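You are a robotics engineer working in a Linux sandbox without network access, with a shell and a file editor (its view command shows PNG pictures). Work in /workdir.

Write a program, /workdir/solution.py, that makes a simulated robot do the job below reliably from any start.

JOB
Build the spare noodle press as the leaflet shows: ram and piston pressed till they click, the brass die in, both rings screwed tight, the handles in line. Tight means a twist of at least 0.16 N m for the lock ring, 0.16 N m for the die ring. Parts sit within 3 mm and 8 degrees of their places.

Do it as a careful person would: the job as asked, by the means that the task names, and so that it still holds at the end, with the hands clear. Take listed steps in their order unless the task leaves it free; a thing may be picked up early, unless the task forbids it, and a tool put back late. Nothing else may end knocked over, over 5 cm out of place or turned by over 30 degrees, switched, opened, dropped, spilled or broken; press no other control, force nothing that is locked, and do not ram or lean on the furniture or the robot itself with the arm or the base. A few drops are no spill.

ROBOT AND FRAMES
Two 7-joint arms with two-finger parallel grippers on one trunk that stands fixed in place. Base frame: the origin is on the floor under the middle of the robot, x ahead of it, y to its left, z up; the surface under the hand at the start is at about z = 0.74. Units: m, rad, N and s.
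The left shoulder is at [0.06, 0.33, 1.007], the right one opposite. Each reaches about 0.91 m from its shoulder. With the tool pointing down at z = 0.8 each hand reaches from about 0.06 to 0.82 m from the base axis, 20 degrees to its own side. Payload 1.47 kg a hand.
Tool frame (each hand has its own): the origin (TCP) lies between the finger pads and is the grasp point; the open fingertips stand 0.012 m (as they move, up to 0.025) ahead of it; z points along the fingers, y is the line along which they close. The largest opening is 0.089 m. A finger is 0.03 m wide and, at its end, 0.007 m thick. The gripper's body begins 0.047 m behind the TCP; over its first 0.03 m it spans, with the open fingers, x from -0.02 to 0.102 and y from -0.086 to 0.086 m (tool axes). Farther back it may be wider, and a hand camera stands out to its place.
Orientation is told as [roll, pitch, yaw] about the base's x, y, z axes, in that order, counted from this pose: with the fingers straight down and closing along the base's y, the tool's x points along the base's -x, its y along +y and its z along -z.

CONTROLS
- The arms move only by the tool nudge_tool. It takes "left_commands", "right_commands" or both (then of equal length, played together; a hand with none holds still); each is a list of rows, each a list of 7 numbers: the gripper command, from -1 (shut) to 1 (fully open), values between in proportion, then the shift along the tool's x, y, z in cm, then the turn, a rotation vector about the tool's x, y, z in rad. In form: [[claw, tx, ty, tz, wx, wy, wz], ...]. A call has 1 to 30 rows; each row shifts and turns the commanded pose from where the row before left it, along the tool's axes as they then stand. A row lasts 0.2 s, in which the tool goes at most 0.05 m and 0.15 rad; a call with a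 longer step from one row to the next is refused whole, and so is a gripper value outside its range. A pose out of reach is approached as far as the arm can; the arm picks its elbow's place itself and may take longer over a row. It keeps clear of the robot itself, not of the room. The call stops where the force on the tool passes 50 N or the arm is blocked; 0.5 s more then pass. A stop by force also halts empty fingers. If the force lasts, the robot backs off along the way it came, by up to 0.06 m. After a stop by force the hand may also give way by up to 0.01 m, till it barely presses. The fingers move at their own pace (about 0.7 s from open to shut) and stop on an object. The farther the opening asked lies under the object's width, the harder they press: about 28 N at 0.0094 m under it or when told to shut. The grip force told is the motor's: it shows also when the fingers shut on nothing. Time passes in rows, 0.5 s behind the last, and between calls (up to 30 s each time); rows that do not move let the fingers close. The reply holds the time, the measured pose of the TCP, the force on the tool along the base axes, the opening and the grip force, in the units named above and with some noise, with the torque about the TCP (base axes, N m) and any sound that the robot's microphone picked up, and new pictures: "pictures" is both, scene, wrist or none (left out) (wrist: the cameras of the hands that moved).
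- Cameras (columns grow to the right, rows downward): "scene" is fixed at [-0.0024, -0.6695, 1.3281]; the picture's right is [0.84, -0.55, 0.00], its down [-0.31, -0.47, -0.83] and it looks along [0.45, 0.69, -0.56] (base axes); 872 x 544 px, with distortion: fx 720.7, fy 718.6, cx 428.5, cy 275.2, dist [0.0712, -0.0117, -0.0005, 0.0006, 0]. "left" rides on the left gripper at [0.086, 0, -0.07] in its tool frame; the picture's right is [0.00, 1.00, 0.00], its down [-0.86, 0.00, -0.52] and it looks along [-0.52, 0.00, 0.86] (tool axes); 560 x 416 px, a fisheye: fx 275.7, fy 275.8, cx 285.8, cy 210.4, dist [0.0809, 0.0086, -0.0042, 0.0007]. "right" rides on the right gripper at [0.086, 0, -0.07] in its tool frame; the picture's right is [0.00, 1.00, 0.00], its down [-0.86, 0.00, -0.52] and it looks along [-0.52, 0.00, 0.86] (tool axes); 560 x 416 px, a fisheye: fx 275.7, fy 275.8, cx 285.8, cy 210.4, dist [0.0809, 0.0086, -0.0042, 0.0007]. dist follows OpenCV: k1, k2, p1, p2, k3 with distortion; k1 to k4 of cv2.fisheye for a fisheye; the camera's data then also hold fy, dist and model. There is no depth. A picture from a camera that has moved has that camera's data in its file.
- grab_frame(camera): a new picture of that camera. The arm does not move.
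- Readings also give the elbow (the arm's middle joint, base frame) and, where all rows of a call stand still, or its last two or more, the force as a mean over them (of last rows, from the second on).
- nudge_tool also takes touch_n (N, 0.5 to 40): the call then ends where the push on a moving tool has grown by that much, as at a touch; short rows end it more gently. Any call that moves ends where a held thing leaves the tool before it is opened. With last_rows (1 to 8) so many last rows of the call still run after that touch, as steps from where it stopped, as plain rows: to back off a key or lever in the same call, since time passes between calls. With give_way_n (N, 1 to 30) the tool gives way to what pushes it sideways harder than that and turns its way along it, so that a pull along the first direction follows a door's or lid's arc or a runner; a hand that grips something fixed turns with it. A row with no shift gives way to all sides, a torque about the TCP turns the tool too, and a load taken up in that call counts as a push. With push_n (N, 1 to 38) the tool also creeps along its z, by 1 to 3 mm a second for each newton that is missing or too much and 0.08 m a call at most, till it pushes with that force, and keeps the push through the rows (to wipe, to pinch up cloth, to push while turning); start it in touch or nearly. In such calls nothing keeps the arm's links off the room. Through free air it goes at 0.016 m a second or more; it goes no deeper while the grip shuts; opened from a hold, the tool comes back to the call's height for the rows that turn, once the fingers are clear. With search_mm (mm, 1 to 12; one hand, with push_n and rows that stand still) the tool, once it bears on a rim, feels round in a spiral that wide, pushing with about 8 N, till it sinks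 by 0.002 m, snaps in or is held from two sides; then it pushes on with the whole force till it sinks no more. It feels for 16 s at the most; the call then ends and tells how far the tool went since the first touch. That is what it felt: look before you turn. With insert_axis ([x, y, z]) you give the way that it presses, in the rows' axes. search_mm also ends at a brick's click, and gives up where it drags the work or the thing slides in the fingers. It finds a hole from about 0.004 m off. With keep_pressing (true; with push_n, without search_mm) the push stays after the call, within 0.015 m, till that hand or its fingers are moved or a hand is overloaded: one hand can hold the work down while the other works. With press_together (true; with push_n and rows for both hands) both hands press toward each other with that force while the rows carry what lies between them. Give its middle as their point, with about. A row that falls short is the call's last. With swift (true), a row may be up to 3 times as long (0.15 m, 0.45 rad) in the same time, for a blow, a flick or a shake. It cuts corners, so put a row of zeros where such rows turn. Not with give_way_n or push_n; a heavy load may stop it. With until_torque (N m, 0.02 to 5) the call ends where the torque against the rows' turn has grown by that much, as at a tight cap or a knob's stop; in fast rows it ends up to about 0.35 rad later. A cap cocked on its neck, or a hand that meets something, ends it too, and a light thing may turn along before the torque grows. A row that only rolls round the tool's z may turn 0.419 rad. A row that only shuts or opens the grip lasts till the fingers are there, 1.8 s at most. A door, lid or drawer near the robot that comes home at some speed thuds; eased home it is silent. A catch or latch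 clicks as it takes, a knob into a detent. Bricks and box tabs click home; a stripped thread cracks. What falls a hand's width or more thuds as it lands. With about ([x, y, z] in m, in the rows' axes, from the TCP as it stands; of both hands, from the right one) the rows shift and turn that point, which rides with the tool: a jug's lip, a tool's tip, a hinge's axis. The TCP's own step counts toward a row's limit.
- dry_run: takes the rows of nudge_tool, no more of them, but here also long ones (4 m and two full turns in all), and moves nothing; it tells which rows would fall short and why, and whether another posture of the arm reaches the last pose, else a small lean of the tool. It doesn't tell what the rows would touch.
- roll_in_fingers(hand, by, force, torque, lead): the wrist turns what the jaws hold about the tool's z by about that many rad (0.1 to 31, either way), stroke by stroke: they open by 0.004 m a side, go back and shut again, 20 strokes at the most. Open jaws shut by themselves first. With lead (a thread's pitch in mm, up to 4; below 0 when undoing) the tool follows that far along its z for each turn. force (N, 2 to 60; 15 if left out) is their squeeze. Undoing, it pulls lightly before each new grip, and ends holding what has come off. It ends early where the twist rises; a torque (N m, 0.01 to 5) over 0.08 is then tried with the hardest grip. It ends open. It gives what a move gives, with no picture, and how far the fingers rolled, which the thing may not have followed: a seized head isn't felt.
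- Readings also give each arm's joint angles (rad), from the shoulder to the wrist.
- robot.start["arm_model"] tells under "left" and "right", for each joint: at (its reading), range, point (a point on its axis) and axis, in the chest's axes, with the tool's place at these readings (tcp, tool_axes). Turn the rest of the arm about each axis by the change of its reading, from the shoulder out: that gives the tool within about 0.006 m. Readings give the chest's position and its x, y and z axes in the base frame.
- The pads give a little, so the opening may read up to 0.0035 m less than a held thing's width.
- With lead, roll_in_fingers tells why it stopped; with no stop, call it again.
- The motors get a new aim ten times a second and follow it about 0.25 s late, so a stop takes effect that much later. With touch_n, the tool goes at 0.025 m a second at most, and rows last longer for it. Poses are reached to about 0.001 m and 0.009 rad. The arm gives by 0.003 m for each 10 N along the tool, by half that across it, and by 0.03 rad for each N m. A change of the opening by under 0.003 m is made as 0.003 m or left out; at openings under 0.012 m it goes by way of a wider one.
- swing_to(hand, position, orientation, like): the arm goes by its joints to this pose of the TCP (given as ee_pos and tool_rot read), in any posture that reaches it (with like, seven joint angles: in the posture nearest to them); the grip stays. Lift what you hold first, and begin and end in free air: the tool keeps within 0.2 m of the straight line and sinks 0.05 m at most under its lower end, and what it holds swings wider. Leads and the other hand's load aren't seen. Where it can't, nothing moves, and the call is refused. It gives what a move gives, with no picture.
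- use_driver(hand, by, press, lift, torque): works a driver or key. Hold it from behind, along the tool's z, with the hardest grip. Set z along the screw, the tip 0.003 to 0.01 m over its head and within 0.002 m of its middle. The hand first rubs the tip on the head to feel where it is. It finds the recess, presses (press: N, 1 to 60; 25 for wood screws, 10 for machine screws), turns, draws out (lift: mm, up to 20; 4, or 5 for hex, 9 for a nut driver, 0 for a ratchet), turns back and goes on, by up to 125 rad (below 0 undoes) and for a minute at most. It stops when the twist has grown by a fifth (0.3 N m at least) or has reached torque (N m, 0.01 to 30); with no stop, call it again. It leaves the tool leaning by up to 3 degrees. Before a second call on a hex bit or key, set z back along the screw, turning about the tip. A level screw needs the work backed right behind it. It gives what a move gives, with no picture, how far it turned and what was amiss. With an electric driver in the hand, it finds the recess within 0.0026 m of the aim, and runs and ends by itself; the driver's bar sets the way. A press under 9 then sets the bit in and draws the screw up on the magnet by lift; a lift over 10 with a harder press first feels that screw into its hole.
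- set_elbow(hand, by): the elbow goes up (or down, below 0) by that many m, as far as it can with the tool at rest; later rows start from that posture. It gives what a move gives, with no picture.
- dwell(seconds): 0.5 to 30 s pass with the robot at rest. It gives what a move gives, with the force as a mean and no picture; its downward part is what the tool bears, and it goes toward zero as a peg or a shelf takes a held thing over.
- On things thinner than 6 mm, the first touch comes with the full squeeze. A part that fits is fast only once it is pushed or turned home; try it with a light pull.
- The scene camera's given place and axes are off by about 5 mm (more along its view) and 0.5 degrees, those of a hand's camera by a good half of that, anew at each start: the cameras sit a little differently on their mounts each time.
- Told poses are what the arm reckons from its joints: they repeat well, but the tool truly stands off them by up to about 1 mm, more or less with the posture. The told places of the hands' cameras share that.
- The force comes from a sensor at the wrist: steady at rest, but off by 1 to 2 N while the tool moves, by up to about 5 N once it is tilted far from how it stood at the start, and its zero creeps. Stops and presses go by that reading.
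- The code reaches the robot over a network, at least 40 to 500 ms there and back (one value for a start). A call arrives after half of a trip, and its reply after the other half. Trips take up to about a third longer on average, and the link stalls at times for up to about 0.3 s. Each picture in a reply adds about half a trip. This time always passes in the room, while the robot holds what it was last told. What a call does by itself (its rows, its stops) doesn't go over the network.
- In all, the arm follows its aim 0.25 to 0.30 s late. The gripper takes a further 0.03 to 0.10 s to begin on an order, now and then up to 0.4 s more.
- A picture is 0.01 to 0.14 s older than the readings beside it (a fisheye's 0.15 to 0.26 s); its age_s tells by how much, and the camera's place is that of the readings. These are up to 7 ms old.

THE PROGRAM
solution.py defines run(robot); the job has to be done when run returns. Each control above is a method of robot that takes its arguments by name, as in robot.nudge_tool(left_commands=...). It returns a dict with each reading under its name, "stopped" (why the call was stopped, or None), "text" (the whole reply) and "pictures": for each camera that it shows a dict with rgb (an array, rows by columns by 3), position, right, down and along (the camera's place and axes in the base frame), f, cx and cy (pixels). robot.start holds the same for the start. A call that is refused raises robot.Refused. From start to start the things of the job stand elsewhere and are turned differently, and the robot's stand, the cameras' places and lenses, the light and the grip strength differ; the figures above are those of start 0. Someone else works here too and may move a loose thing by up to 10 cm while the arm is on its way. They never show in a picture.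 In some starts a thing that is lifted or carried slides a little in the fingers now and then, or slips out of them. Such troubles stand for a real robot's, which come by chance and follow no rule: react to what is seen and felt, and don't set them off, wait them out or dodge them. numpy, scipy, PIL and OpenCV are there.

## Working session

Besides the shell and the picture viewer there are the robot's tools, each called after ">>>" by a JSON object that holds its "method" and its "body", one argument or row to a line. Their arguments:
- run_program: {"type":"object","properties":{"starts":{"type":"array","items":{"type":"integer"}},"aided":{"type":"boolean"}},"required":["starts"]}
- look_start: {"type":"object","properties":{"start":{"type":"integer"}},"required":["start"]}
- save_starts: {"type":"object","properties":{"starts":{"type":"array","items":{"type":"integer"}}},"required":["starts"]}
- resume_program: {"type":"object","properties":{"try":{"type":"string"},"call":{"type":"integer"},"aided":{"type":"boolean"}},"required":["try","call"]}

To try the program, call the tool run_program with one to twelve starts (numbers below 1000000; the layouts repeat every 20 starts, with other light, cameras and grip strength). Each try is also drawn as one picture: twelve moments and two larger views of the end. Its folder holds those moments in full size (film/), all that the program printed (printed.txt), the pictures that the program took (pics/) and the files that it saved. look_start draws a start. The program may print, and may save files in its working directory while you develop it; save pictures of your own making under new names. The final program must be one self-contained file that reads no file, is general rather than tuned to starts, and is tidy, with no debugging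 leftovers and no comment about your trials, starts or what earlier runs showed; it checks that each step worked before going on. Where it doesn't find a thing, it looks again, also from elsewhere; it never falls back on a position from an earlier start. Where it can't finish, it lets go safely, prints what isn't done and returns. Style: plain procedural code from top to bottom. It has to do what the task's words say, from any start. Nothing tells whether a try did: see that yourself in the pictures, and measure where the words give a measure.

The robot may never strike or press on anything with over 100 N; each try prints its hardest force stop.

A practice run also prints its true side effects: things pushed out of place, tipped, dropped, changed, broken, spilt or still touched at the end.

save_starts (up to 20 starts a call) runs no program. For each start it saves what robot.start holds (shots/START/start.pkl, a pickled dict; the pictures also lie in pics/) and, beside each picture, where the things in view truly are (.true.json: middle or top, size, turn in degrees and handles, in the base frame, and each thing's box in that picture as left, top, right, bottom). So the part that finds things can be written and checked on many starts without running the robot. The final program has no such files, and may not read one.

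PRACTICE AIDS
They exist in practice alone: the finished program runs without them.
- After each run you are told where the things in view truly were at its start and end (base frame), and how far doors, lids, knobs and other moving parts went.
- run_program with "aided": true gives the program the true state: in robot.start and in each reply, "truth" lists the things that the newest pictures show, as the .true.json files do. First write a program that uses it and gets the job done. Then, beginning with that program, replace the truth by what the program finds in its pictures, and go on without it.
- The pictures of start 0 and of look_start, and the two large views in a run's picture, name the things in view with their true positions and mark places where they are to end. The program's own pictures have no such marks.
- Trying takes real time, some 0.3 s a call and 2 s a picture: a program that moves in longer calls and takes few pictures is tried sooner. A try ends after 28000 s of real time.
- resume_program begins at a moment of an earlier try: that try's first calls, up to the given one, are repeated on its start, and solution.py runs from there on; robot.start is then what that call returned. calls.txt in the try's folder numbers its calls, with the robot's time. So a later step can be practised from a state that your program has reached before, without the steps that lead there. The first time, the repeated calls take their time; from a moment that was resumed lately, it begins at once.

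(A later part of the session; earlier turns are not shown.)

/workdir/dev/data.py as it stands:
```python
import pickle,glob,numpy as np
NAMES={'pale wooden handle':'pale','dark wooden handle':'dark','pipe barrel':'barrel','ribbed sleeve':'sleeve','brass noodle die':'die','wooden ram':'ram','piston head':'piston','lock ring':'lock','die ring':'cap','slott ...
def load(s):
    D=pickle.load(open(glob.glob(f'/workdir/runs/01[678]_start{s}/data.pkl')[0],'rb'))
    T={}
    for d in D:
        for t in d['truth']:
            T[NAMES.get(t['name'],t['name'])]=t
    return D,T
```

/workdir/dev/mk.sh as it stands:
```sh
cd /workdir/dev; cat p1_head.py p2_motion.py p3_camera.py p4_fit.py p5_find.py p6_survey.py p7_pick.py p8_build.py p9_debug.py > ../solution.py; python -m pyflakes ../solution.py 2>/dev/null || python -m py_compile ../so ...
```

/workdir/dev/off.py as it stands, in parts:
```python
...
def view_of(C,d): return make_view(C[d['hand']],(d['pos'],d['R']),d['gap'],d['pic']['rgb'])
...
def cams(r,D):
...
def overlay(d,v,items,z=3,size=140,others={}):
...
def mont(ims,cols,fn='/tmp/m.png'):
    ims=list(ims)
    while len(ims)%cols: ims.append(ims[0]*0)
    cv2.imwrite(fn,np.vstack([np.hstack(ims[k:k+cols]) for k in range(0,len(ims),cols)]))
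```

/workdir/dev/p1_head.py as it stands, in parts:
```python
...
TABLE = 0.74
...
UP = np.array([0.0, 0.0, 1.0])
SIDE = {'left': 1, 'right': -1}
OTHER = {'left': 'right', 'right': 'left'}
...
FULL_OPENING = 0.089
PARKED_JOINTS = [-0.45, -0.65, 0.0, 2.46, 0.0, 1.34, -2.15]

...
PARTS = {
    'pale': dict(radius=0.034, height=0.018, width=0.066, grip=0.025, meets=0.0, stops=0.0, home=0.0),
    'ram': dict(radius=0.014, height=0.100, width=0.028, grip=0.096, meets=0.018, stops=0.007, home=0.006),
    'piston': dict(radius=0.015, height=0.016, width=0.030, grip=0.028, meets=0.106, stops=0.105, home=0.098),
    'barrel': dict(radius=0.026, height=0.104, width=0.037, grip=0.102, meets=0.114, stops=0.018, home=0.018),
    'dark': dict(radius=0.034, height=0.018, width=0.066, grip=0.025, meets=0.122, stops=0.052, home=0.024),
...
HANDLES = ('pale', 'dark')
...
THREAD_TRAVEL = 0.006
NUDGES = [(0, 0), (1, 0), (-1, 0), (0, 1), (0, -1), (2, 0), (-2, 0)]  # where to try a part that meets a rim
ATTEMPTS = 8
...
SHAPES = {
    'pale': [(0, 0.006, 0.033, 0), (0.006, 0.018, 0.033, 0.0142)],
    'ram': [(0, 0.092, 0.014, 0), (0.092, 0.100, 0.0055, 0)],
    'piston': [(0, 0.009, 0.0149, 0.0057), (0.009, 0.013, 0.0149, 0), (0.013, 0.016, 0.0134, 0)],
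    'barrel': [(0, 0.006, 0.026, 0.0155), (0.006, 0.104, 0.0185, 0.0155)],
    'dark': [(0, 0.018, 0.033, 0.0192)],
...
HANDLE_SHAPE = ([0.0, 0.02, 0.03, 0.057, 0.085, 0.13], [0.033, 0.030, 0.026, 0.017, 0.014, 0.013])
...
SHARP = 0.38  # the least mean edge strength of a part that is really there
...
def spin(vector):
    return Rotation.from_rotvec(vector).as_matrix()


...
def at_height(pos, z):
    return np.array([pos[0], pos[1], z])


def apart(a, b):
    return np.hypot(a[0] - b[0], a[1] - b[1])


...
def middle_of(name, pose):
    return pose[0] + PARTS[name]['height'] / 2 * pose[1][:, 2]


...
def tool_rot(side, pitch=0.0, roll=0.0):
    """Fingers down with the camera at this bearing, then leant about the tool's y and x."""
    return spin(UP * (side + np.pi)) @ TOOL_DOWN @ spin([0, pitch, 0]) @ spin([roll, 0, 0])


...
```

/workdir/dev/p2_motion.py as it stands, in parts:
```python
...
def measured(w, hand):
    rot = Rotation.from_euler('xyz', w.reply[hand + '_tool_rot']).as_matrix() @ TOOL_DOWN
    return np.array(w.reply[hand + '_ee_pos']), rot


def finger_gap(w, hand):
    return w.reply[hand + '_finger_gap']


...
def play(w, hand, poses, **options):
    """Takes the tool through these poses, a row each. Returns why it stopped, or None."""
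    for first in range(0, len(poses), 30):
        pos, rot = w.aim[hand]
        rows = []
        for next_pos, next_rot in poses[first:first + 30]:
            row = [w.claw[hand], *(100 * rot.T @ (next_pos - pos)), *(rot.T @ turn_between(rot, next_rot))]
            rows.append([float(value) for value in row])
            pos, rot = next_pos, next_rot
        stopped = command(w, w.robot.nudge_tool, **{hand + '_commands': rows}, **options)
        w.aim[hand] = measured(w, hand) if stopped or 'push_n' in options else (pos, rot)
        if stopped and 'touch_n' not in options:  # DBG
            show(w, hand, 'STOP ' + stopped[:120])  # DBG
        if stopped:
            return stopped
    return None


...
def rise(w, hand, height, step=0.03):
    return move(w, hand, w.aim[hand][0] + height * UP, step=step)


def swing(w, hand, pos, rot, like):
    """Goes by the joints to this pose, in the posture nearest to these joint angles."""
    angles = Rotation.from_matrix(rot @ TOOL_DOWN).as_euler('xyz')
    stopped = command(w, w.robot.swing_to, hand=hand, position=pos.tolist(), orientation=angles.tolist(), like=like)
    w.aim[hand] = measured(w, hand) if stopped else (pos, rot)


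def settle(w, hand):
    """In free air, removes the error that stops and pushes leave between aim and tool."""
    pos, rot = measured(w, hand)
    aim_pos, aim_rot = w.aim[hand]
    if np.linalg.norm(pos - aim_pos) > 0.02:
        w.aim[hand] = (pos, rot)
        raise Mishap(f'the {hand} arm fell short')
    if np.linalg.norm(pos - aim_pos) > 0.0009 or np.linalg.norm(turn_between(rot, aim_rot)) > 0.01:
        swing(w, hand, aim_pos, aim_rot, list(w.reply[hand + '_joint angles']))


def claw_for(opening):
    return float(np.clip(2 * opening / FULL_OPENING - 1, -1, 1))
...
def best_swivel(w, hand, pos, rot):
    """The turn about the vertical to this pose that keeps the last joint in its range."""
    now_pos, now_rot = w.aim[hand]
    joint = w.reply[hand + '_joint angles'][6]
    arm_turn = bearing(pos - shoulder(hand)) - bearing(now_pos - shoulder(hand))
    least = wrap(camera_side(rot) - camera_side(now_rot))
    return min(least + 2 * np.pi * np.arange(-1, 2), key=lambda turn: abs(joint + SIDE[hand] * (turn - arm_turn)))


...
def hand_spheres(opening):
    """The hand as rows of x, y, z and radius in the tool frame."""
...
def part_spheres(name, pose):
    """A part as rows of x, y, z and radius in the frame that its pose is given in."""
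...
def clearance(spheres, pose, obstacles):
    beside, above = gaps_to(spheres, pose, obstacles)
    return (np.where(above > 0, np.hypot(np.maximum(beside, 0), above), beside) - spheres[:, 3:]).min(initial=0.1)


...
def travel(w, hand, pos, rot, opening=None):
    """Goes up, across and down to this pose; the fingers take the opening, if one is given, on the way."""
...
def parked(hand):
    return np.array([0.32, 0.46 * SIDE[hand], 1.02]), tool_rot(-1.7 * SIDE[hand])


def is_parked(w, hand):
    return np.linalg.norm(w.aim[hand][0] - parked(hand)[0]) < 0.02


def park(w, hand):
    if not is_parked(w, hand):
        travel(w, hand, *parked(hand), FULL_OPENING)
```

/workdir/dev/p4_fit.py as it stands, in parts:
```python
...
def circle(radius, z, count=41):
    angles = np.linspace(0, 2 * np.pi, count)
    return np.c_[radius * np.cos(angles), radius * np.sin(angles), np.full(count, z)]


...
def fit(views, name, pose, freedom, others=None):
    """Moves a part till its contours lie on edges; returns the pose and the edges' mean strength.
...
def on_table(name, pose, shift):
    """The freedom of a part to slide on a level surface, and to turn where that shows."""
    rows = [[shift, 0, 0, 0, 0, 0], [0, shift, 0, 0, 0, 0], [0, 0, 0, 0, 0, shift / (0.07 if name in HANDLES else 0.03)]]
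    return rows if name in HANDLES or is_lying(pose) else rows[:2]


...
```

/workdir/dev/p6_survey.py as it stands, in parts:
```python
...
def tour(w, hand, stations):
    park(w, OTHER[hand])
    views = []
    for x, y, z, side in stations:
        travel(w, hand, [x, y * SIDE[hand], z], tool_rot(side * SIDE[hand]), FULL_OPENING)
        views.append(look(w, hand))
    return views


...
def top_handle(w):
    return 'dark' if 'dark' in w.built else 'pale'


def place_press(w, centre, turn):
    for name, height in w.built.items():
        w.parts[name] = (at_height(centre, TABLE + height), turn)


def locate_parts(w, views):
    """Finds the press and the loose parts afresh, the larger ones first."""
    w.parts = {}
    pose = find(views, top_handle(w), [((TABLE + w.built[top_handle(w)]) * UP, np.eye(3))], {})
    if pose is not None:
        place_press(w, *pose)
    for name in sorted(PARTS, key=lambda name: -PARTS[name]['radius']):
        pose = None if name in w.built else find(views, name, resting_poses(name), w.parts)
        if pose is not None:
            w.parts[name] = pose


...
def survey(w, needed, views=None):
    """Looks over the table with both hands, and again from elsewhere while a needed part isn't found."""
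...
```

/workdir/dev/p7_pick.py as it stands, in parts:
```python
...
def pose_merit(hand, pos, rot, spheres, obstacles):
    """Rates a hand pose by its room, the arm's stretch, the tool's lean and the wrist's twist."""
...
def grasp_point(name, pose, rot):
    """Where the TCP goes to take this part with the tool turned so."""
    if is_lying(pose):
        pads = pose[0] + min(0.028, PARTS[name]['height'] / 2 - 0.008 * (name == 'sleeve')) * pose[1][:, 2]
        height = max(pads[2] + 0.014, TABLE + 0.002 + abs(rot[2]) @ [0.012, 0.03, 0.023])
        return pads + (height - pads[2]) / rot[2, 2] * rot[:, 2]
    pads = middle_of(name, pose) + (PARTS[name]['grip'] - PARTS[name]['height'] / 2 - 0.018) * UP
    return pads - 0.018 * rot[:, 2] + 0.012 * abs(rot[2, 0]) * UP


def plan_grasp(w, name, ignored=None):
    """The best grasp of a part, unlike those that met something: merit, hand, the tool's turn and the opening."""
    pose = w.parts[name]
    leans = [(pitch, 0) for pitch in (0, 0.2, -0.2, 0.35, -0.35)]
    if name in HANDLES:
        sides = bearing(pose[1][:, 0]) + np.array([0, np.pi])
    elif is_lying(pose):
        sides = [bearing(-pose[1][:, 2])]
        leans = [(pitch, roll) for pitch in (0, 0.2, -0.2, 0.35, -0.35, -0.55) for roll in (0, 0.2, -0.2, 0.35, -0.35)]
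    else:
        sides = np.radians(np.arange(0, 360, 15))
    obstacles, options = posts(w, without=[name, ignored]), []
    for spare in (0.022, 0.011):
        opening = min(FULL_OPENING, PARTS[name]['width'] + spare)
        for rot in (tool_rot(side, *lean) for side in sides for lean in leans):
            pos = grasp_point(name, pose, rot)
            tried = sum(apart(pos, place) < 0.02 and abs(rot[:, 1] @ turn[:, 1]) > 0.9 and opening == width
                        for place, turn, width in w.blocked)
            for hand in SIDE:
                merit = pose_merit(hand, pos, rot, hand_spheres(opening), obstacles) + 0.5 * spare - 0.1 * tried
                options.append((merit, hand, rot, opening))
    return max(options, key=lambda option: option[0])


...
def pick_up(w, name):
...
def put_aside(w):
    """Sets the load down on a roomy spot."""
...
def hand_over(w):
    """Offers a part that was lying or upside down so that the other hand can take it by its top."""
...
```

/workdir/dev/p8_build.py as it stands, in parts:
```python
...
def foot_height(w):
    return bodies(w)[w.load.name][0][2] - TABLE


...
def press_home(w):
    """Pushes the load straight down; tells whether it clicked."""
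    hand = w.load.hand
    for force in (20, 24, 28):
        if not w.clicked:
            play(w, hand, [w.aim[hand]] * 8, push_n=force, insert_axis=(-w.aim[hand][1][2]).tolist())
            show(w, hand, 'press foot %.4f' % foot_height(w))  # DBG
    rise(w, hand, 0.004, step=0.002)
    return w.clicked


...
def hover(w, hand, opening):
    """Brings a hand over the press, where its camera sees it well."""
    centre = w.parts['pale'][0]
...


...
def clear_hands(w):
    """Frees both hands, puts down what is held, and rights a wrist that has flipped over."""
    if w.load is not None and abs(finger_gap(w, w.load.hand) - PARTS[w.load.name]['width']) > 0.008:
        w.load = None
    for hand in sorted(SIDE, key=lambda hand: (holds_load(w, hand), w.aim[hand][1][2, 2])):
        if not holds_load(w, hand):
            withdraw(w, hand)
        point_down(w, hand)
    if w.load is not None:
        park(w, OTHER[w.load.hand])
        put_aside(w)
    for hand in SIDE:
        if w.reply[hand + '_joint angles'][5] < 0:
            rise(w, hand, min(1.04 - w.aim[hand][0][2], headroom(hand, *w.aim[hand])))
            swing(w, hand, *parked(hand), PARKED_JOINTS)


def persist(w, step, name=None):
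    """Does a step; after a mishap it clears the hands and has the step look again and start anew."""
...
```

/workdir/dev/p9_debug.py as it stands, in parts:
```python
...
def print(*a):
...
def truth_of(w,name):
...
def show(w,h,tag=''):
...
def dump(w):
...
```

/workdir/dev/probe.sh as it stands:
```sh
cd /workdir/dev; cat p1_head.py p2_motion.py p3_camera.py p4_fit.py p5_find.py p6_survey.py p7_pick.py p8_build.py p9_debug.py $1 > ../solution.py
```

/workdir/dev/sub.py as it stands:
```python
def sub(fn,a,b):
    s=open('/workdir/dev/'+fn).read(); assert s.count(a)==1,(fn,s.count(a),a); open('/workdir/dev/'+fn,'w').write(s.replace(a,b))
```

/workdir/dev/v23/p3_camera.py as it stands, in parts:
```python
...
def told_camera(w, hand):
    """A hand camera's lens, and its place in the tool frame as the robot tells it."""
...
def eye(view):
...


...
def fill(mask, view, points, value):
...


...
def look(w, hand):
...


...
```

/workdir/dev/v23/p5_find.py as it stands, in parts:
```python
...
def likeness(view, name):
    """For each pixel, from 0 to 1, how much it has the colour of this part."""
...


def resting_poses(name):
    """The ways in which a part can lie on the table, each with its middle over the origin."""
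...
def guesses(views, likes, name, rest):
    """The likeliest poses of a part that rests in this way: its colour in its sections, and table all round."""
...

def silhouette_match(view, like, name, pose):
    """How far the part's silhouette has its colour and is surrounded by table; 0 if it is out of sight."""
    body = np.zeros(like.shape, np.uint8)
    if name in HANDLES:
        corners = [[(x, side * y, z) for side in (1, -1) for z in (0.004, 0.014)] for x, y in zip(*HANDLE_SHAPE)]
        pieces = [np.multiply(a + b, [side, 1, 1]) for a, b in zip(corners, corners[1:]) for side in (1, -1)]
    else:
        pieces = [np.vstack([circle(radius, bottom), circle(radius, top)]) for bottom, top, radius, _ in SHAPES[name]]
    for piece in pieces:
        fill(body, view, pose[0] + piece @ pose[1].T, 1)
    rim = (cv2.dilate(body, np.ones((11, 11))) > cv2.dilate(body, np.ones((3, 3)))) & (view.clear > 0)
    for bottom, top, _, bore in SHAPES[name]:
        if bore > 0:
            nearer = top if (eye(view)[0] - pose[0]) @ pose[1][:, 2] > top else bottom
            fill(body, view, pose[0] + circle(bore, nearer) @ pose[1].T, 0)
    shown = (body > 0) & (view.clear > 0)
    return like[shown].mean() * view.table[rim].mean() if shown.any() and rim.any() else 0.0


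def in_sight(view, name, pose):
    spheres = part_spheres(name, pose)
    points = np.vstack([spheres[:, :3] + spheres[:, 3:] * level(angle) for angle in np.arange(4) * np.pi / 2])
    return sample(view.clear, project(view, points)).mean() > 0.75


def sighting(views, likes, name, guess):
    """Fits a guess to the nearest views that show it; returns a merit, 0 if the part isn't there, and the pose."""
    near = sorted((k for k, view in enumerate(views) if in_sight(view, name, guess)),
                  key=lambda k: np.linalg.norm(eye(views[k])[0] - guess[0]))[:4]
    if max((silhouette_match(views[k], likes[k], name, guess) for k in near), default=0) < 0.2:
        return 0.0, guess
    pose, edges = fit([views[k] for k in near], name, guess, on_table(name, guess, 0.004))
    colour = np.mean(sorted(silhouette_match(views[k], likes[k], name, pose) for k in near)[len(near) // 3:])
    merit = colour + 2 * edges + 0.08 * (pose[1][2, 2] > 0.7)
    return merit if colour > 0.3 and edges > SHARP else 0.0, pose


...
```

View /tmp/m.png

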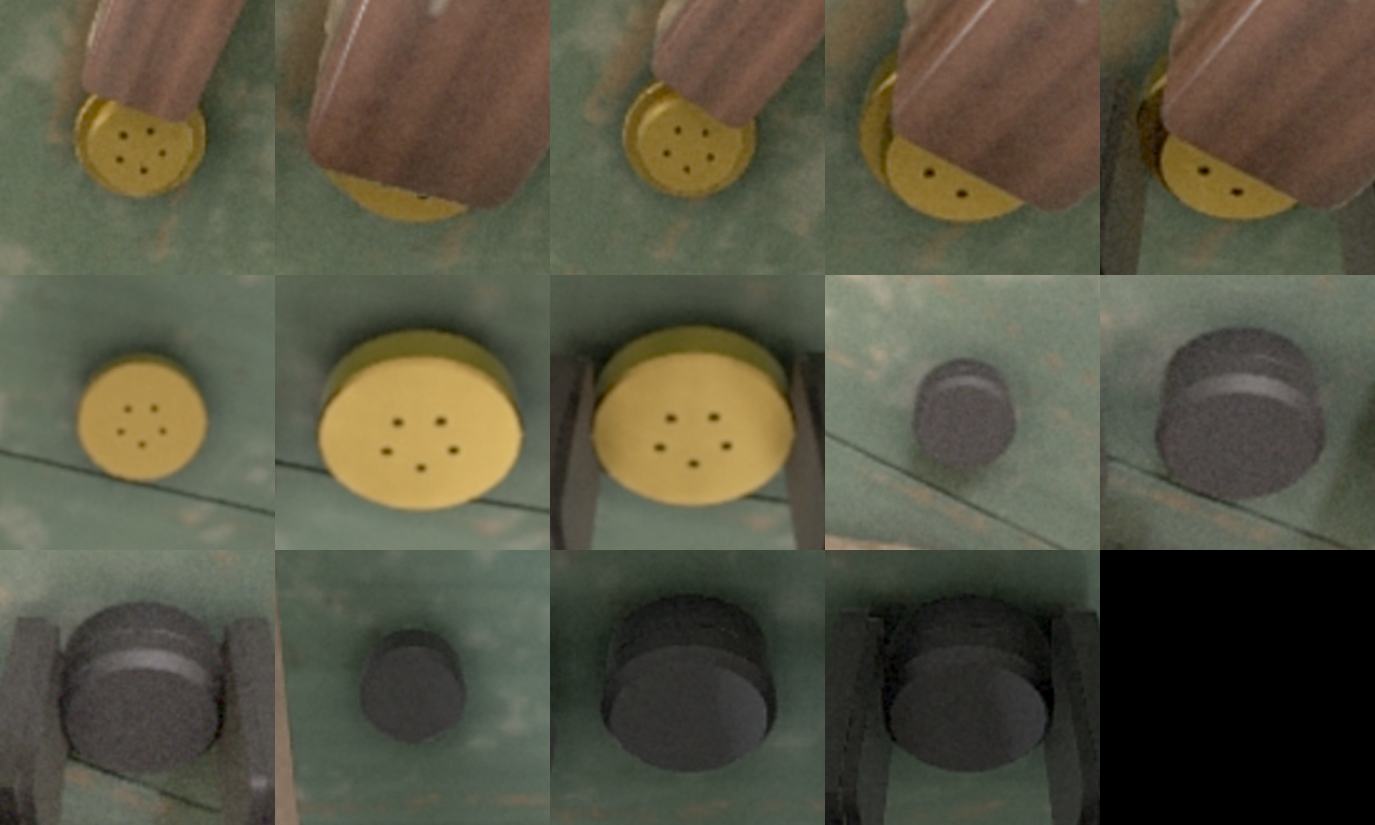

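```bash
cd /workdir/dev; mkdir -p v29; cp p*.py v29/; cat > /tmp/e1.py <<'EOF'
import sys; sys.path.insert(0,'/workdir/dev')
from sub import sub
sub('p2_motion.py','''def park(w, hand):
    if not is_parked(w, hand):
        travel(w, hand, *parked(hand), FULL_OPENING)
''','''def park(w, hand):
    """Takes an empty hand out of the way, and brings its arm back to a posture that is far from the joints' ends."""
    if not is_parked(w, hand):
        travel(w, hand, *parked(hand), FULL_OPENING)
    if abs(np.subtract(joints(w, hand), PARKED_JOINTS)).max() > 0.5:
        log('  reposture', hand, np.round(joints(w, hand), 1))  # DBG
        swing(w, hand, *parked(hand), PARKED_JOINTS)


def take_over(w, hand):
    """Leaves the table to this hand; it is parked first if its elbow has drifted aside or its wrist has flipped."""
    park(w, OTHER[hand])
    if abs(joints(w, hand)[2]) > 1.2 or abs(joints(w, hand)[4]) > 2.0:
        park(w, hand)
''')
sub('p2_motion.py','''def finger_gap(w, hand):''','''def joints(w, hand):
    return list(w.reply[hand + '_joint angles'])


def finger_gap(w, hand):''')
sub('p2_motion.py','''list(w.reply[hand + '_joint angles']))


def claw''','''joints(w, hand))


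def claw''')
sub('p2_motion.py','''w.reply[hand + '_joint angles'][6]''','''joints(w, hand)[6]''')
sub('p6_survey.py','''    park(w, OTHER[hand])
    views = []''','''    take_over(w, hand)
    views = []''')
sub('p7_pick.py','''    park(w, OTHER[hand])
    travel(w, hand, pos, rot, FULL_OPENING)''','''    take_over(w, hand)
    travel(w, hand, pos, rot, FULL_OPENING)''')
sub('p7_pick.py','''    park(w, OTHER[hand])
    travel(w, hand, grasp_point''','''    take_over(w, hand)
    travel(w, hand, grasp_point''')
sub('p8_build.py','''    park(w, OTHER[hand])
    hover(w, hand, FULL_OPENING)''','''    take_over(w, hand)
    hover(w, hand, FULL_OPENING)''')
sub('p8_build.py','''    park(w, OTHER[hand])
    pos, rot = holder_pose''','''    take_over(w, hand)
    pos, rot = holder_pose''')
sub('p8_build.py','''    """Frees both hands, puts down what is held, and rights a wrist that has flipped over."""''','''    """Puts down what is held and parks both hands; an arm that is stuck at a joint's end swings free."""''')
sub('p8_build.py','''        if w.reply[hand + '_joint angles'][5] < 0:
            rise(''','''        try:
            park(w, hand)
        except Mishap:
            rise(''')
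sub('p8_build.py','''    for force in (20, 24, 28):
        if not w.clicked:
            play(w, hand, [w.aim[hand]] * 8, push_n=force, insert_axis=(-w.aim[hand][1][2]).tolist())
            show(w, hand, 'press foot %.4f' % foot_height(w))  # DBG
    rise(w, hand, 0.004, step=0.002)
''','''    for push in (dict(push_n=20, search_mm=3), dict(push_n=22), dict(push_n=26, search_mm=3)):
        if not w.clicked:
            play(w, hand, [w.aim[hand]] * 8, insert_axis=(-w.aim[hand][1][2]).tolist(), **push)
            show(w, hand, 'press foot %.4f' % foot_height(w))  # DBG
    rise(w, hand, 0.0002 * w.reply[hand + '_contact_force'][2], step=0.002)
''')
sub('p8_build.py','''    """Pushes the load straight down; tells whether it clicked."""''','''    """Feels for the load's seat, pushes it straight down and eases off; tells whether it clicked."""''')
sub('p2_motion.py',"if stopped and 'touch_n' not in options:  # DBG","if stopped and 'touch_n' not in options and 'push_n' not in options:  # DBG")
sub('p1_head.py','(0, 0), (1, 0), (-1, 0), (0, 1), (0, -1), (2, 0), (-2, 0)','(0, 0), (-1, 0), (1, 0), (0, 1), (0, -1), (-2, 0), (2, 0)')
EOF
python /tmp/e1.py; sh mk.sh
cat > t14.py <<'EOF'
from off import *
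import sys
log=lambda *a:None
# surveys of a partly built press
def surveys(D):
    out=[];cur=[]
    for d in D[18:]:
        if d['tag'].startswith('tour'): cur.append(d)
        elif cur: out.append(cur); cur=[]
    return out
order=list(PARTS)
for r in sorted(glob.glob('/workdir/runs/02[389]_start*')):
    D=pickle.load(open(r+'/data.pkl','rb')); C=pickle.load(open(r+'/cams.pkl','rb'))
    for S in surveys(D)[:3]:
        S=S[:8]; T={}
        for d in S: T.update(d['truth'])
        if 'pale' not in T: continue
        built={n:T[n]['centre'][2]-PARTS[n]['height']/2-TABLE for n in order if n in T and apart(T[n]['centre'],T['pale']['centre'])<0.005}
        if len(built)<2: continue
        V=[view_of(C,d) for d in S]; name='dark' if 'dark' in built else 'pale'
        rest=((TABLE+built[name])*UP,np.eye(3)); res=[]
        for company in ([name],list(built)):
            likes=[np.max([likeness(v,n) for n in company],axis=0) for v in V]
            F=[]
            for g in guesses(V,likes,name,rest):
                near = sorted((k for k, view in enumerate(V) if in_sight(view, name, g)),key=lambda k: np.linalg.norm(eye(V[k])[0] - g[0]))[:4]
                if not near: continue
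                oth={n:(at_height(g[0],TABLE+h),g[1]) for n,h in built.items() if n!=name} if len(company)>1 else {}
                p,e=fit([V[k] for k in near],name,g,on_table(name,g,0.004),oth)
                c=np.mean(sorted(silhouette_match(V[k], likes[k], name, p) for k in near)[len(near) // 3:])
                F.append((round(1000*apart(g[0],T[name]['centre'])),round(1000*apart(p[0],T[name]['centre'])),round(float(c),2),round(float(e),2)))
            res.append(sorted(F,key=lambda f:-f[2]-2*f[3])[:2])
        print(r[-11:],list(built)[-1],res)
EOF
python t14.py
```

```text
1525 ../solution.py
023_start67 lock [[(3, 0, 0.5, 0.47)], [(3, 0, 0.57, 0.55), (344, 353, 0.38, 0.36)]]
023_start67 lock [[(3, 1, 0.49, 0.47)], [(3, 1, 0.55, 0.56), (718, 723, 0.28, 0.42)]]
023_start69 dark [[(4, 1, 0.57, 0.43), (240, 239, 0.27, 0.14)], [(4, 1, 0.66, 0.53), (762, 761, 0.23, 0.38)]]
028_start73 dark [[(1, 1, 0.53, 0.47), (154, 149, 0.27, 0.25)], [(3, 2, 0.56, 0.53), (583, 587, 0.44, 0.34)]]
028_start76 barrel [[(2, 1, 0.67, 0.45), (427, 431, 0.32, 0.21)], [(2, 1, 0.76, 0.61), (693, 688, 0.27, 0.41)]]
028_start84 barrel [[(4, 1, 0.67, 0.44), (643, 639, 0.31, 0.18)], [(2, 0, 0.75, 0.55), (240, 241, 0.36, 0.3)]]
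028_start90 barrel [[(4, 2, 0.67, 0.42), (429, 433, 0.32, 0.23)], [(4, 1, 0.76, 0.57), (645, 648, 0.34, 0.4)]]
029_start87 piston [[(1, 1, 0.71, 0.44), (501, 502, 0.3, 0.18)], [(5, 1, 0.76, 0.49), (80, 84, 0.28, 0.24)]]
029_start87 barrel [[(5, 1, 0.64, 0.4), (501, 502, 0.31, 0.18)], [(5, 0, 0.74, 0.53), (664, 667, 0.36, 0.42)]]
029_start88 barrel [[(4, 0, 0.57, 0.42), (326, 329, 0.29, 0.21)], [(4, 0, 0.64, 0.57), (169, 167, 0.32, 0.62)]]
029_start88 barrel [[(9, 0, 0.49, 0.42), (300, 302, 0.22, 0.33)], [(9, 1, 0.57, 0.57), (284, 283, 0.33, 0.35)]]
029_start88 lock [[(82, 81, 0.3, 0.3), (64, 62, 0.31, 0.27)], [(56, 54, 0.44, 0.31), (233, 240, 0.39, 0.33)]]
029_start89 ram [[(5, 1, 0.84, 0.5), (253, 259, 0.3, 0.19)], [(5, 1, 0.89, 0.56), (253, 260, 0.31, 0.23)]]
029_start91 barrel [[(4, 1, 0.57, 0.45), (273, 278, 0.32, 0.24)], [(2, 1, 0.69, 0.58), (276, 275, 0.35, 0.43)]]
```

```bash
cd /workdir/dev; cat > t15.py <<'EOF'
from off import *
r='/workdir/runs/029_start88'
D=pickle.load(open(r+'/data.pkl','rb')); C=pickle.load(open(r+'/cams.pkl','rb'))
S=D[106:114]; print([d['tag'] for d in S]); V=[view_of(C,d) for d in S]; P=D[104]['parts']; g=P['dark']
likes=[likeness(v,'dark') for v in V]
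near = sorted((k for k, view in enumerate(V) if in_sight(view, 'dark', g)),key=lambda k: np.linalg.norm(eye(V[k])[0] - g[0]))
print(near,[round(float(silhouette_match(V[k],likes[k],'dark',g)),2) for k in near], fit([V[k] for k in near[:4]],'dark',g,on_table('dark',g,0.004),P)[1])
ims=[overlay(S[k],V[k],[('dark',g,(0,0,255))],z=1.5,size=280,others=P) for k in near[:4]]
ims+=[cv2.cvtColor(cv2.resize(np.uint8(255*likes[k]),(420,420)),cv2.COLOR_GRAY2BGR) for k in near[:4]]
mont(ims,4)
EOF
python t15.py
```

```text
['tour ', 'tour ', 'tour ', 'tour ', 'tour ', 'tour ', 'tour ', 'tour ']
[0, 7, 2, 3, 6] [0.36, 0.31, 0.3, 0.33, 0.22] 0.5149248
```

View /tmp/m.png

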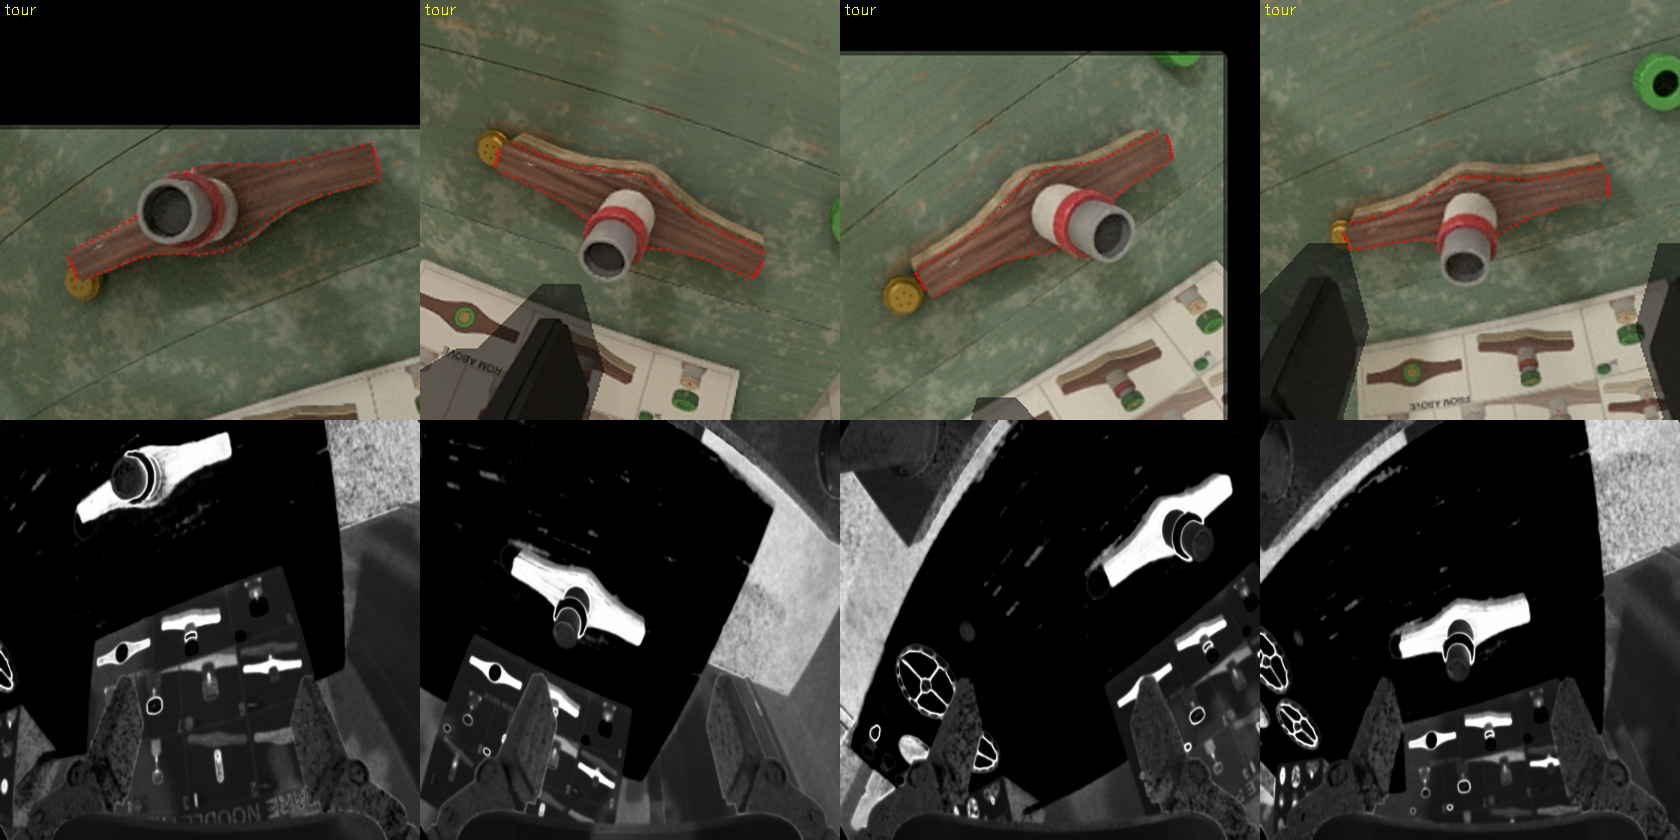

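```bash
cd /workdir/dev; cat > /tmp/e2.py <<'EOF'
import sys; sys.path.insert(0,'/workdir/dev')
from sub import sub
s=open('p5_find.py').read()
a=s.index('def silhouette_match'); b=s.index('def in_sight')
s=s[:a]+'''def silhouette(view, name, pose):
    if name in HANDLES:
        corners = [[(x, side * y, z) for side in (1, -1) for z in (0.004, 0.014)] for x, y in zip(*HANDLE_SHAPE)]
        pieces = [np.multiply(a + b, [side, 1, 1]) for a, b in zip(corners, corners[1:]) for side in (1, -1)]
    else:
        pieces = [np.vstack([circle(radius, bottom), circle(radius, top)]) for bottom, top, radius, _ in SHAPES[name]]
    mask = np.zeros(view.clear.shape, np.uint8)
    for piece in pieces:
        fill(mask, view, pose[0] + piece @ pose[1].T, 1)
    return mask


def stacked(heights, pose):
    """The poses of parts that stand at these heights on one axis, turned alike."""
    return {name: (at_height(pose[0], TABLE + height), pose[1]) for name, height in heights.items()}


def silhouette_match(view, like, name, pose, stack):
    """How far the part's silhouette has its colour and, with those of its stack, is surrounded by table."""
    body = silhouette(view, name, pose)
    whole = np.max([body] + [silhouette(view, *other) for other in stacked(stack, pose).items()], axis=0)
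    rim = (cv2.dilate(whole, np.ones((11, 11))) > cv2.dilate(whole, np.ones((3, 3)))) & (view.clear > 0)
    for bottom, top, _, bore in SHAPES[name]:
        if bore > 0:
            nearer = top if (eye(view)[0] - pose[0]) @ pose[1][:, 2] > top else bottom
            fill(body, view, pose[0] + circle(bore, nearer) @ pose[1].T, 0)
    shown = (body > 0) & (view.clear > 0)
    return like[shown].mean() * view.table[rim].mean() if shown.any() and rim.any() else 0.0


'''+s[b:]
a=s.index('def sighting')
s=s[:a]+'''def sighting(views, likes, name, guess, stack):
    """Fits a guess to the nearest views that show it; returns a merit, 0 if the part isn't there, and the pose."""
    near = sorted((k for k, view in enumerate(views) if in_sight(view, name, guess)),
                  key=lambda k: np.linalg.norm(eye(views[k])[0] - guess[0]))[:4]
    if max((silhouette_match(views[k], likes[k], name, guess, stack) for k in near), default=0) < 0.2:
        return 0.0, guess
    pose, edges = fit([views[k] for k in near], name, guess, on_table(name, guess, 0.004), stacked(stack, guess))
    matches = sorted(silhouette_match(views[k], likes[k], name, pose, stack) for k in near)
    colour = np.mean(matches[len(near) // 3:])
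    merit = colour + 2 * edges + 0.08 * (pose[1][2, 2] > 0.7)
    return merit if colour > 0.3 and edges > SHARP else 0.0, pose


def find(w, views, name, last_seen):
    """Looks for a part all over the table and where it was last seen; returns its pose, or None."""
    likes = [likeness(view, name) for view in views]
    stack = w.built if name in w.built else {}
    rests = [((TABLE + stack[name]) * UP, np.eye(3))] if stack else resting_poses(name)
    poses = [pose for rest in rests for pose in guesses(views, likes, name, rest)]
    taken = np.vstack([np.zeros((0, 4))] + [part_spheres(other, pose) for other, pose in w.parts.items()])
    found = [(0.0, None)]
    for guess in poses + ([last_seen[name]] if name in last_seen else []):
        if (np.hypot(*(taken[:, :2] - middle_of(name, guess)[:2]).T) > taken[:, 3]).all():
            found.append(sighting(views, likes, name, guess, stack))
    log('  find', name, [(round(float(m), 2), middle_of(name, p).round(3).tolist(), round(p[1][2, 2])) for m, p in sorted(found[1:], key=lambda f: -f[0])[:3]])  # DBG
    return max(found, key=lambda sighted: sighted[0])[1]
'''
open('p5_find.py','w').write(s)
sub('p6_survey.py','''    for name, height in w.built.items():
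        w.parts[name] = (at_height(centre, TABLE + height), turn)
''','''    w.parts.update(stacked(w.built, (centre, turn)))
''')
sub('p6_survey.py','''    w.parts = {}
    pose = find(views, top_handle(w), [((TABLE + w.built[top_handle(w)]) * UP, np.eye(3))], {})
''','''    last_seen, w.parts = w.parts, {}
    pose = find(w, views, top_handle(w), last_seen)
''')
sub('p6_survey.py','''find(views, name, resting_poses(name), w.parts)''','''find(w, views, name, last_seen)''')
EOF
python /tmp/e2.py; sh mk.sh
cat > t14.py <<'EOF'
from off import *
import sys
def log(*a): print('     ',*a)
def surveys(D):
    out=[];cur=[]
    for d in D[18:]:
        if d['tag'].startswith('tour'): cur.append(d)
        elif cur: out.append(cur); cur=[]
    return out
order=list(PARTS)
for r in sorted(glob.glob('/workdir/runs/02[389]_start*')):
    D=pickle.load(open(r+'/data.pkl','rb')); C=pickle.load(open(r+'/cams.pkl','rb'))
    for S in surveys(D)[:3]:
        S=S[:8]; T={}
        for d in S: T.update(d['truth'])
        if 'pale' not in T: continue
        built={n:T[n]['centre'][2]-PARTS[n]['height']/2-TABLE for n in order if n in T and apart(T[n]['centre'],T['pale']['centre'])<0.005}
        if len(built)<2: continue
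        V=[view_of(C,d) for d in S]; name='dark' if 'dark' in built else 'pale'
        print(r[-11:],list(built)[-1],T[name]['centre'],end='')
        find(SimpleNamespace(built=built,parts={}),V,name,S[0]['parts'])
EOF
python t14.py
```

```text
1538 ../solution.py
023_start67 lock [0.379, 0.021, 0.773]Traceback (most recent call last):
  File "/workdir/dev/t14.py", line 21, in <module>
    find(SimpleNamespace(built=built,parts={}),V,name,S[0]['parts'])
    ~~~~^^^^^^^^^^^^^^^^^^^^^^^^^^^^^^^^^^^^^^^^^^^^^^^^^^^^^^^^^^^^
  File "p5_find", line 120, in find
NameError: name 'log' is not defined
```

```bash
cd /workdir/dev; sed -i "s/^def log(\*a): print('     ',\*a)/import off; off.log=lambda *a: print('  ',*a)/" t14.py; python t14.py
```

```text
023_start67 lock [0.379, 0.021, 0.773]     find dark [(1.97, [0.379, 0.021, 0.773], 1), (1.97, [0.379, 0.021, 0.773], 1)]
023_start67 lock [0.379, 0.021, 0.773]     find dark [(1.95, [0.379, 0.022, 0.773], 1), (1.95, [0.379, 0.022, 0.773], 1)]
023_start69 dark [0.462, 0.102, 0.773]     find dark [(1.96, [0.461, 0.103, 0.773], 1), (1.93, [0.461, 0.103, 0.773], 1), (0.0, [0.36, 0.332, 0.773], 1)]
028_start73 dark [0.506, -0.003, 0.773]     find dark [(1.87, [0.506, -0.004, 0.773], 1), (1.86, [0.506, -0.004, 0.773], 1), (0.0, [0.548, -0.146, 0.773], 1)]
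028_start76 barrel [0.397, -0.038, 0.749]     find pale [(2.04, [0.398, -0.038, 0.749], 1), (2.03, [0.398, -0.038, 0.749], 1), (0.0, [0.358, 0.391, 0.749], 1)]
028_start84 barrel [0.5, -0.019, 0.749]     find pale [(1.86, [0.5, -0.019, 0.749], 1), (1.85, [0.5, -0.019, 0.749], 1), (0.0, [0.236, -0.302, 0.749], 1)]
028_start90 barrel [0.448, 0.016, 0.749]     find pale [(1.98, [0.448, 0.015, 0.749], 1), (1.98, [0.448, 0.015, 0.749], 1), (0.0, [0.36, 0.44, 0.749], 1)]
029_start87 piston [0.353, -0.16, 0.749]     find pale [(1.88, [0.352, -0.16, 0.749], 1), (1.84, [0.352, -0.16, 0.749], 1), (0.0, [0.331, 0.342, 0.749], 1)]
029_start87 barrel [0.353, -0.16, 0.749]     find pale [(1.85, [0.353, -0.16, 0.749], 1), (1.84, [0.353, -0.16, 0.749], 1), (0.0, [0.333, 0.342, 0.749], 1)]
029_start88 barrel [0.461, -0.068, 0.749]     find pale [(1.87, [0.461, -0.068, 0.749], 1), (1.87, [0.461, -0.068, 0.749], 1), (0.0, [0.351, 0.242, 0.749], 1)]
029_start88 barrel [0.461, -0.068, 0.749]     find pale [(1.82, [0.461, -0.068, 0.749], 1), (1.81, [0.462, -0.068, 0.749], 1), (0.0, [0.455, -0.143, 0.749], 1)]
029_start88 lock [0.46, -0.068, 0.773]     find dark [(1.75, [0.461, -0.068, 0.773], 1), (0.0, [0.46, -0.006, 0.773], 1), (0.0, [0.446, -0.148, 0.773], 1)]
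029_start89 ram [0.458, 0.105, 0.749]     find pale [(2.11, [0.458, 0.105, 0.749], 1), (2.08, [0.458, 0.105, 0.749], 1), (0.0, [0.351, 0.341, 0.749], 1)]
029_start91 barrel [0.542, 0.002, 0.749]     find pale [(1.89, [0.541, 0.002, 0.749], 1), (1.89, [0.541, 0.002, 0.749], 1), (0.0, [0.287, -0.582, 0.749], 1)]
```

```bash
cd /workdir/dev; cat > /tmp/e3.py <<'EOF'
import sys; sys.path.insert(0,'/workdir/dev')
from sub import sub
sub('p7_pick.py','''    pads = middle_of(name, pose) + (PARTS[name]['grip'] - PARTS[name]['height'] / 2 - 0.018) * UP
''','''    grip = PARTS[name]['grip'] - 0.005 * (name == 'die' and pose[1][2, 2] < 0)  # its wide part is then the lower
    pads = middle_of(name, pose) + (grip - PARTS[name]['height'] / 2 - 0.018) * UP
''')
sub('p7_pick.py','''            for hand in SIDE:
                merit = pose_merit(hand, pos, rot, hand_spheres(opening), obstacles) + 0.5 * spare - 0.1 * tried
                options.append((merit, hand, rot, opening))
''','''            merit = 0.5 * spare - 0.1 * tried + 0.5 * min(0, clearance(LINE_OF_SIGHT, (pos, rot), obstacles))
            options += [(merit + pose_merit(hand, pos, rot, hand_spheres(opening), obstacles), hand, rot, opening)
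                        for hand in SIDE]
''')
sub('p1_head.py','''PARKED_JOINTS =''','''LINE_OF_SIGHT = np.array([[0.028, 0, 0.005, 0.012], [0.047, 0, -0.02, 0.012]])  # spheres between camera and grasp
PARKED_JOINTS =''')
EOF
python /tmp/e3.py; sh mk.sh
cat > pr1.py <<'EOF'

def flipped(name,pose):
    m=middle_of(name,pose); R=spin([np.pi,0,0])@pose[1]
    return m-R[:,2]*PARTS[name]['height']/2,R
def sabotage(w,name,again):
    for name in ('piston','die','cap'):
        w.parts[name]=flipped(name,w.parts[name])
        try:
            pick_up(w,name); hand_over(w); h=w.load.hand; put_aside(w)
        except Mishap as m:
            log('TROUBLE sabotage',name,m); clear_hands(w); survey(w,PARTS); continue
        w.parts[name]=flipped(name,w.parts[name])
        for side in (0,1.5,3):
            rot=tool_rot(side*SIDE[h]); travel(w,h,grasp_point(name,w.parts[name],rot)+0.09*UP,rot,PARTS[name]['width']+0.022)
            look(w,h); log('TROUBLE now',name,truth_of(w,name))
    survey(w,PARTS)
def run(robot):
    w = SimpleNamespace(robot=robot, reply=robot.start, aim={}, claw={}, cameras={}, parts={}, built={'pale': 0.0},
                        load=None, clicked=False, scenery=np.zeros((0, 4)), room=None, blocked=[])
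    for hand in SIDE:
        w.aim[hand], w.claw[hand], w.cameras[hand] = measured(w, hand), 1.0, told_camera(w, hand)
    try:
        persist(w,get_ready); sabotage(w,None,False)
    finally: dump(w)
EOF
sh probe.sh pr1.py
```

```text
1540 ../solution.py
```

>>> {"method": "run_program", "body": {
  "starts": [89,86,80],
  "aided": true
}}

```text
start 89: the program ran to its end; ended at 352 s after 166 calls; force stops 0; side effects: none; picture: runs/033_start89/film.png
truly, at the start (base frame, m): pale wooden handle middle [0.542, -0.238, 0.749], turned 86.0 degrees; pipe barrel middle [0.337, -0.144, 0.792], turned 148.0 degrees; dark wooden handle middle [0.287, 0.133, 0.749], turned 78.0 degrees; ribbed sleeve middle [0.427, -0.398, 0.759], turned 138.0 degrees; brass noodle die middle [0.306, -0.278, 0.747], turned 10.0 degrees; wooden ram middle [0.443, -0.007, 0.754], turned -137.0 degrees; piston head middle [0.461, 0.291, 0.748], turned 83.0 degrees; lock ring middle [0.44, -0.272, 0.748], turned -163.0 degrees; die ring middle [0.56, -0.011, 0.751], turned -129.0 degrees; slotted ribbon die middle [0.34, -0.37, 0.747], turned -60.0 degrees; leaflet middle [0.766, -0.074, 0.873], turned -88.0 degrees; pink mesh rack middle [0.535, -0.635, 0.75], turned -70.0 degrees; pink mesh rack middle [0.335, -0.565, 0.75], turned -90.0 degrees
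truly, at the end (base frame, m): pale wooden handle middle [0.542, -0.238, 0.749], turned 86.0 degrees; pipe barrel middle [0.337, -0.144, 0.792], turned 148.0 degrees; dark wooden handle middle [0.287, 0.133, 0.749], turned 78.0 degrees; ribbed sleeve middle [0.427, -0.398, 0.759], turned 138.0 degrees; brass noodle die middle [0.431, 0.149, 0.747], turned 25.0 degrees; wooden ram middle [0.443, -0.007, 0.754], turned -137.0 degrees; piston head middle [0.461, 0.291, 0.748], turned 83.0 degrees; lock ring middle [0.44, -0.272, 0.748], turned -163.0 degrees; die ring middle [0.56, -0.011, 0.751], turned -129.0 degrees; slotted ribbon die middle [0.34, -0.37, 0.747], turned -60.0 degrees; pink mesh rack middle [0.335, -0.565, 0.75], turned -90.0 degrees; pink mesh rack middle [0.535, -0.635, 0.75], turned -70.0 degrees; bamboo spacer middle [0.28, -0.75, 0.757], turned -90.0 degrees
TROUBLE sabotage piston the piston is not where it was
TROUBLE now die ([0.431, 0.149, 0.747], 180)
TROUBLE now die ([0.431, 0.149, 0.747], 180)
TROUBLE now die ([0.431, 0.149, 0.747], 180)
TROUBLE sabotage cap the die ring is not where it was

start 86: the program ran to its end; ended at 373 s after 181 calls; force stops 0; side effects: none; picture: runs/033_start86/film.png
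truly, at the start (base frame, m): pale wooden handle middle [0.53, 0.03, 0.749], turned -90.0 degrees; pipe barrel middle [0.682, 0.147, 0.792], turned 30.0 degrees; dark wooden handle middle [0.399, 0.221, 0.749], turned 112.0 degrees; ribbed sleeve middle [0.554, -0.171, 0.759], turned 150.0 degrees; brass noodle die middle [0.678, -0.187, 0.747], turned -92.0 degrees; wooden ram middle [0.773, 0.206, 0.754], turned -1.0 degrees; piston head middle [0.444, 0.004, 0.748], turned 52.0 degrees; lock ring middle [0.624, -0.093, 0.748], turned 176.0 degrees; die ring middle [0.618, 0.015, 0.751], turned 148.0 degrees; slotted ribbon die middle [0.44, -0.27, 0.747], turned -60.0 degrees; pink mesh rack middle [0.435, -0.465, 0.75], turned -90.0 degrees
truly, at the end (base frame, m): pale wooden handle middle [0.53, 0.03, 0.749], turned -90.0 degrees; pipe barrel middle [0.682, 0.147, 0.792], turned 30.0 degrees; dark wooden handle middle [0.399, 0.221, 0.749], turned 112.0 degrees; ribbed sleeve middle [0.554, -0.171, 0.759], turned 150.0 degrees; brass noodle die middle [0.429, 0.36, 0.747], turned -99.0 degrees; wooden ram middle [0.773, 0.206, 0.754], turned -1.0 degrees; piston head middle [0.444, 0.004, 0.748], turned 52.0 degrees; lock ring middle [0.624, -0.093, 0.748], turned 176.0 degrees; die ring middle [0.373, -0.237, 0.751], turned 88.0 degrees; pink mesh rack middle [0.435, -0.465, 0.75], turned -90.0 degrees; bamboo spacer middle [0.38, -0.65, 0.757], turned -90.0 degrees; slotted ribbon die middle [0.44, -0.27, 0.747], turned -60.0 degrees; pink mesh rack middle [0.635, -0.535, 0.75], turned -70.0 degrees; tower foot middle [0.53, -0.75, 0.796], turned -90.0 degrees
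TROUBLE sabotage piston the piston is not where it was
TROUBLE now die ([0.429, 0.36, 0.747], 180)
TROUBLE now die ([0.429, 0.36, 0.747], 180)
TROUBLE now die ([0.429, 0.36, 0.747], 180)
TROUBLE now cap ([0.373, -0.237, 0.751], 180)
TROUBLE now cap ([0.373, -0.237, 0.751], 180)
TROUBLE now cap ([0.373, -0.237, 0.751], 180)

start 80: the program ran to its end; ended at 376 s after 167 calls; force stops 0; side effects: none; picture: runs/033_start80/film.png
truly, at the start (base frame, m): pale wooden handle middle [0.356, -0.057, 0.749], turned 173.0 degrees; pipe barrel middle [0.383, -0.202, 0.792], turned -29.0 degrees; dark wooden handle middle [0.255, 0.147, 0.749], turned 98.0 degrees; ribbed sleeve middle [0.562, -0.142, 0.759], turned -156.0 degrees; brass noodle die middle [0.268, -0.254, 0.747], turned -145.0 degrees; wooden ram middle [0.48, 0.257, 0.754], turned -130.0 degrees; piston head middle [0.569, 0.254, 0.748], turned -175.0 degrees; lock ring middle [0.554, -0.021, 0.748], turned -175.0 degrees; die ring middle [0.447, 0.066, 0.751], turned 157.0 degrees; slotted ribbon die middle [0.34, -0.32, 0.747], turned -60.0 degrees; leaflet middle [0.735, 0.068, 0.873], turned -93.0 degrees
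truly, at the end (base frame, m): pale wooden handle middle [0.356, -0.057, 0.749], turned 173.0 degrees; pipe barrel middle [0.383, -0.202, 0.792], turned -29.0 degrees; dark wooden handle middle [0.255, 0.147, 0.749], turned 98.0 degrees; ribbed sleeve middle [0.562, -0.142, 0.759], turned -156.0 degrees; brass noodle die middle [0.37, 0.24, 0.747], turned -16.0 degrees; wooden ram middle [0.48, 0.257, 0.754], turned -130.0 degrees; piston head middle [0.569, 0.254, 0.748], turned -175.0 degrees; lock ring middle [0.554, -0.021, 0.748], turned -175.0 degrees; die ring middle [0.447, 0.066, 0.751], turned 157.0 degrees; pink mesh rack middle [0.335, -0.515, 0.75], turned -90.0 degrees; slotted ribbon die middle [0.34, -0.32, 0.747], turned -60.0 degrees; bamboo spacer middle [0.28, -0.7, 0.757], turned -90.0 degrees; pink mesh rack middle [0.535, -0.585, 0.75], turned -70.0 degrees; leaflet middle [0.735, 0.068, 0.873], turned -93.0 degrees; tower foot middle [0.43, -0.8, 0.796], turned -90.0 degrees
truly, parts that move: light switch rocker turns from -7 (shut) to 7 (open) degrees: 7 at the start, 7 to 7 on the way, 7 at the end
TROUBLE sabotage piston the piston is not where it was
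TROUBLE now die ([0.37, 0.24, 0.747], 180)
TROUBLE now die ([0.37, 0.24, 0.747], 180)
TROUBLE now die ([0.37, 0.24, 0.747], 180)
TROUBLE sabotage cap the die ring is not where it was
```

```bash
cd /workdir/dev; python - <<'EOF'
s=open('pr1.py').read()
s=s.replace("""    for name in ('piston','die','cap'):
        w.parts[name]=flipped(name,w.parts[name])
        try:
            pick_up(w,name); hand_over(w); h=w.load.hand; put_aside(w)
""","""    global SHARP
    for name in ('piston','die','cap'):
        try:
            pick_up(w,name); SHARP=0.1; w.load.pose=flipped(name,w.load.pose); hand_over(w); h=w.load.hand; put_aside(w); SHARP=0.38
""").replace("log('TROUBLE sabotage',name,m);","SHARP=0.38; log('TROUBLE sabotage',name,m);").replace("""            look(w,h); log('TROUBLE now',name,truth_of(w,name))""","""            look(w,h)
        log('TROUBLE now',name,truth_of(w,name))""")
open('pr1.py','w').write(s)
EOF
sh probe.sh pr1.py
```

```text
(no output)
```

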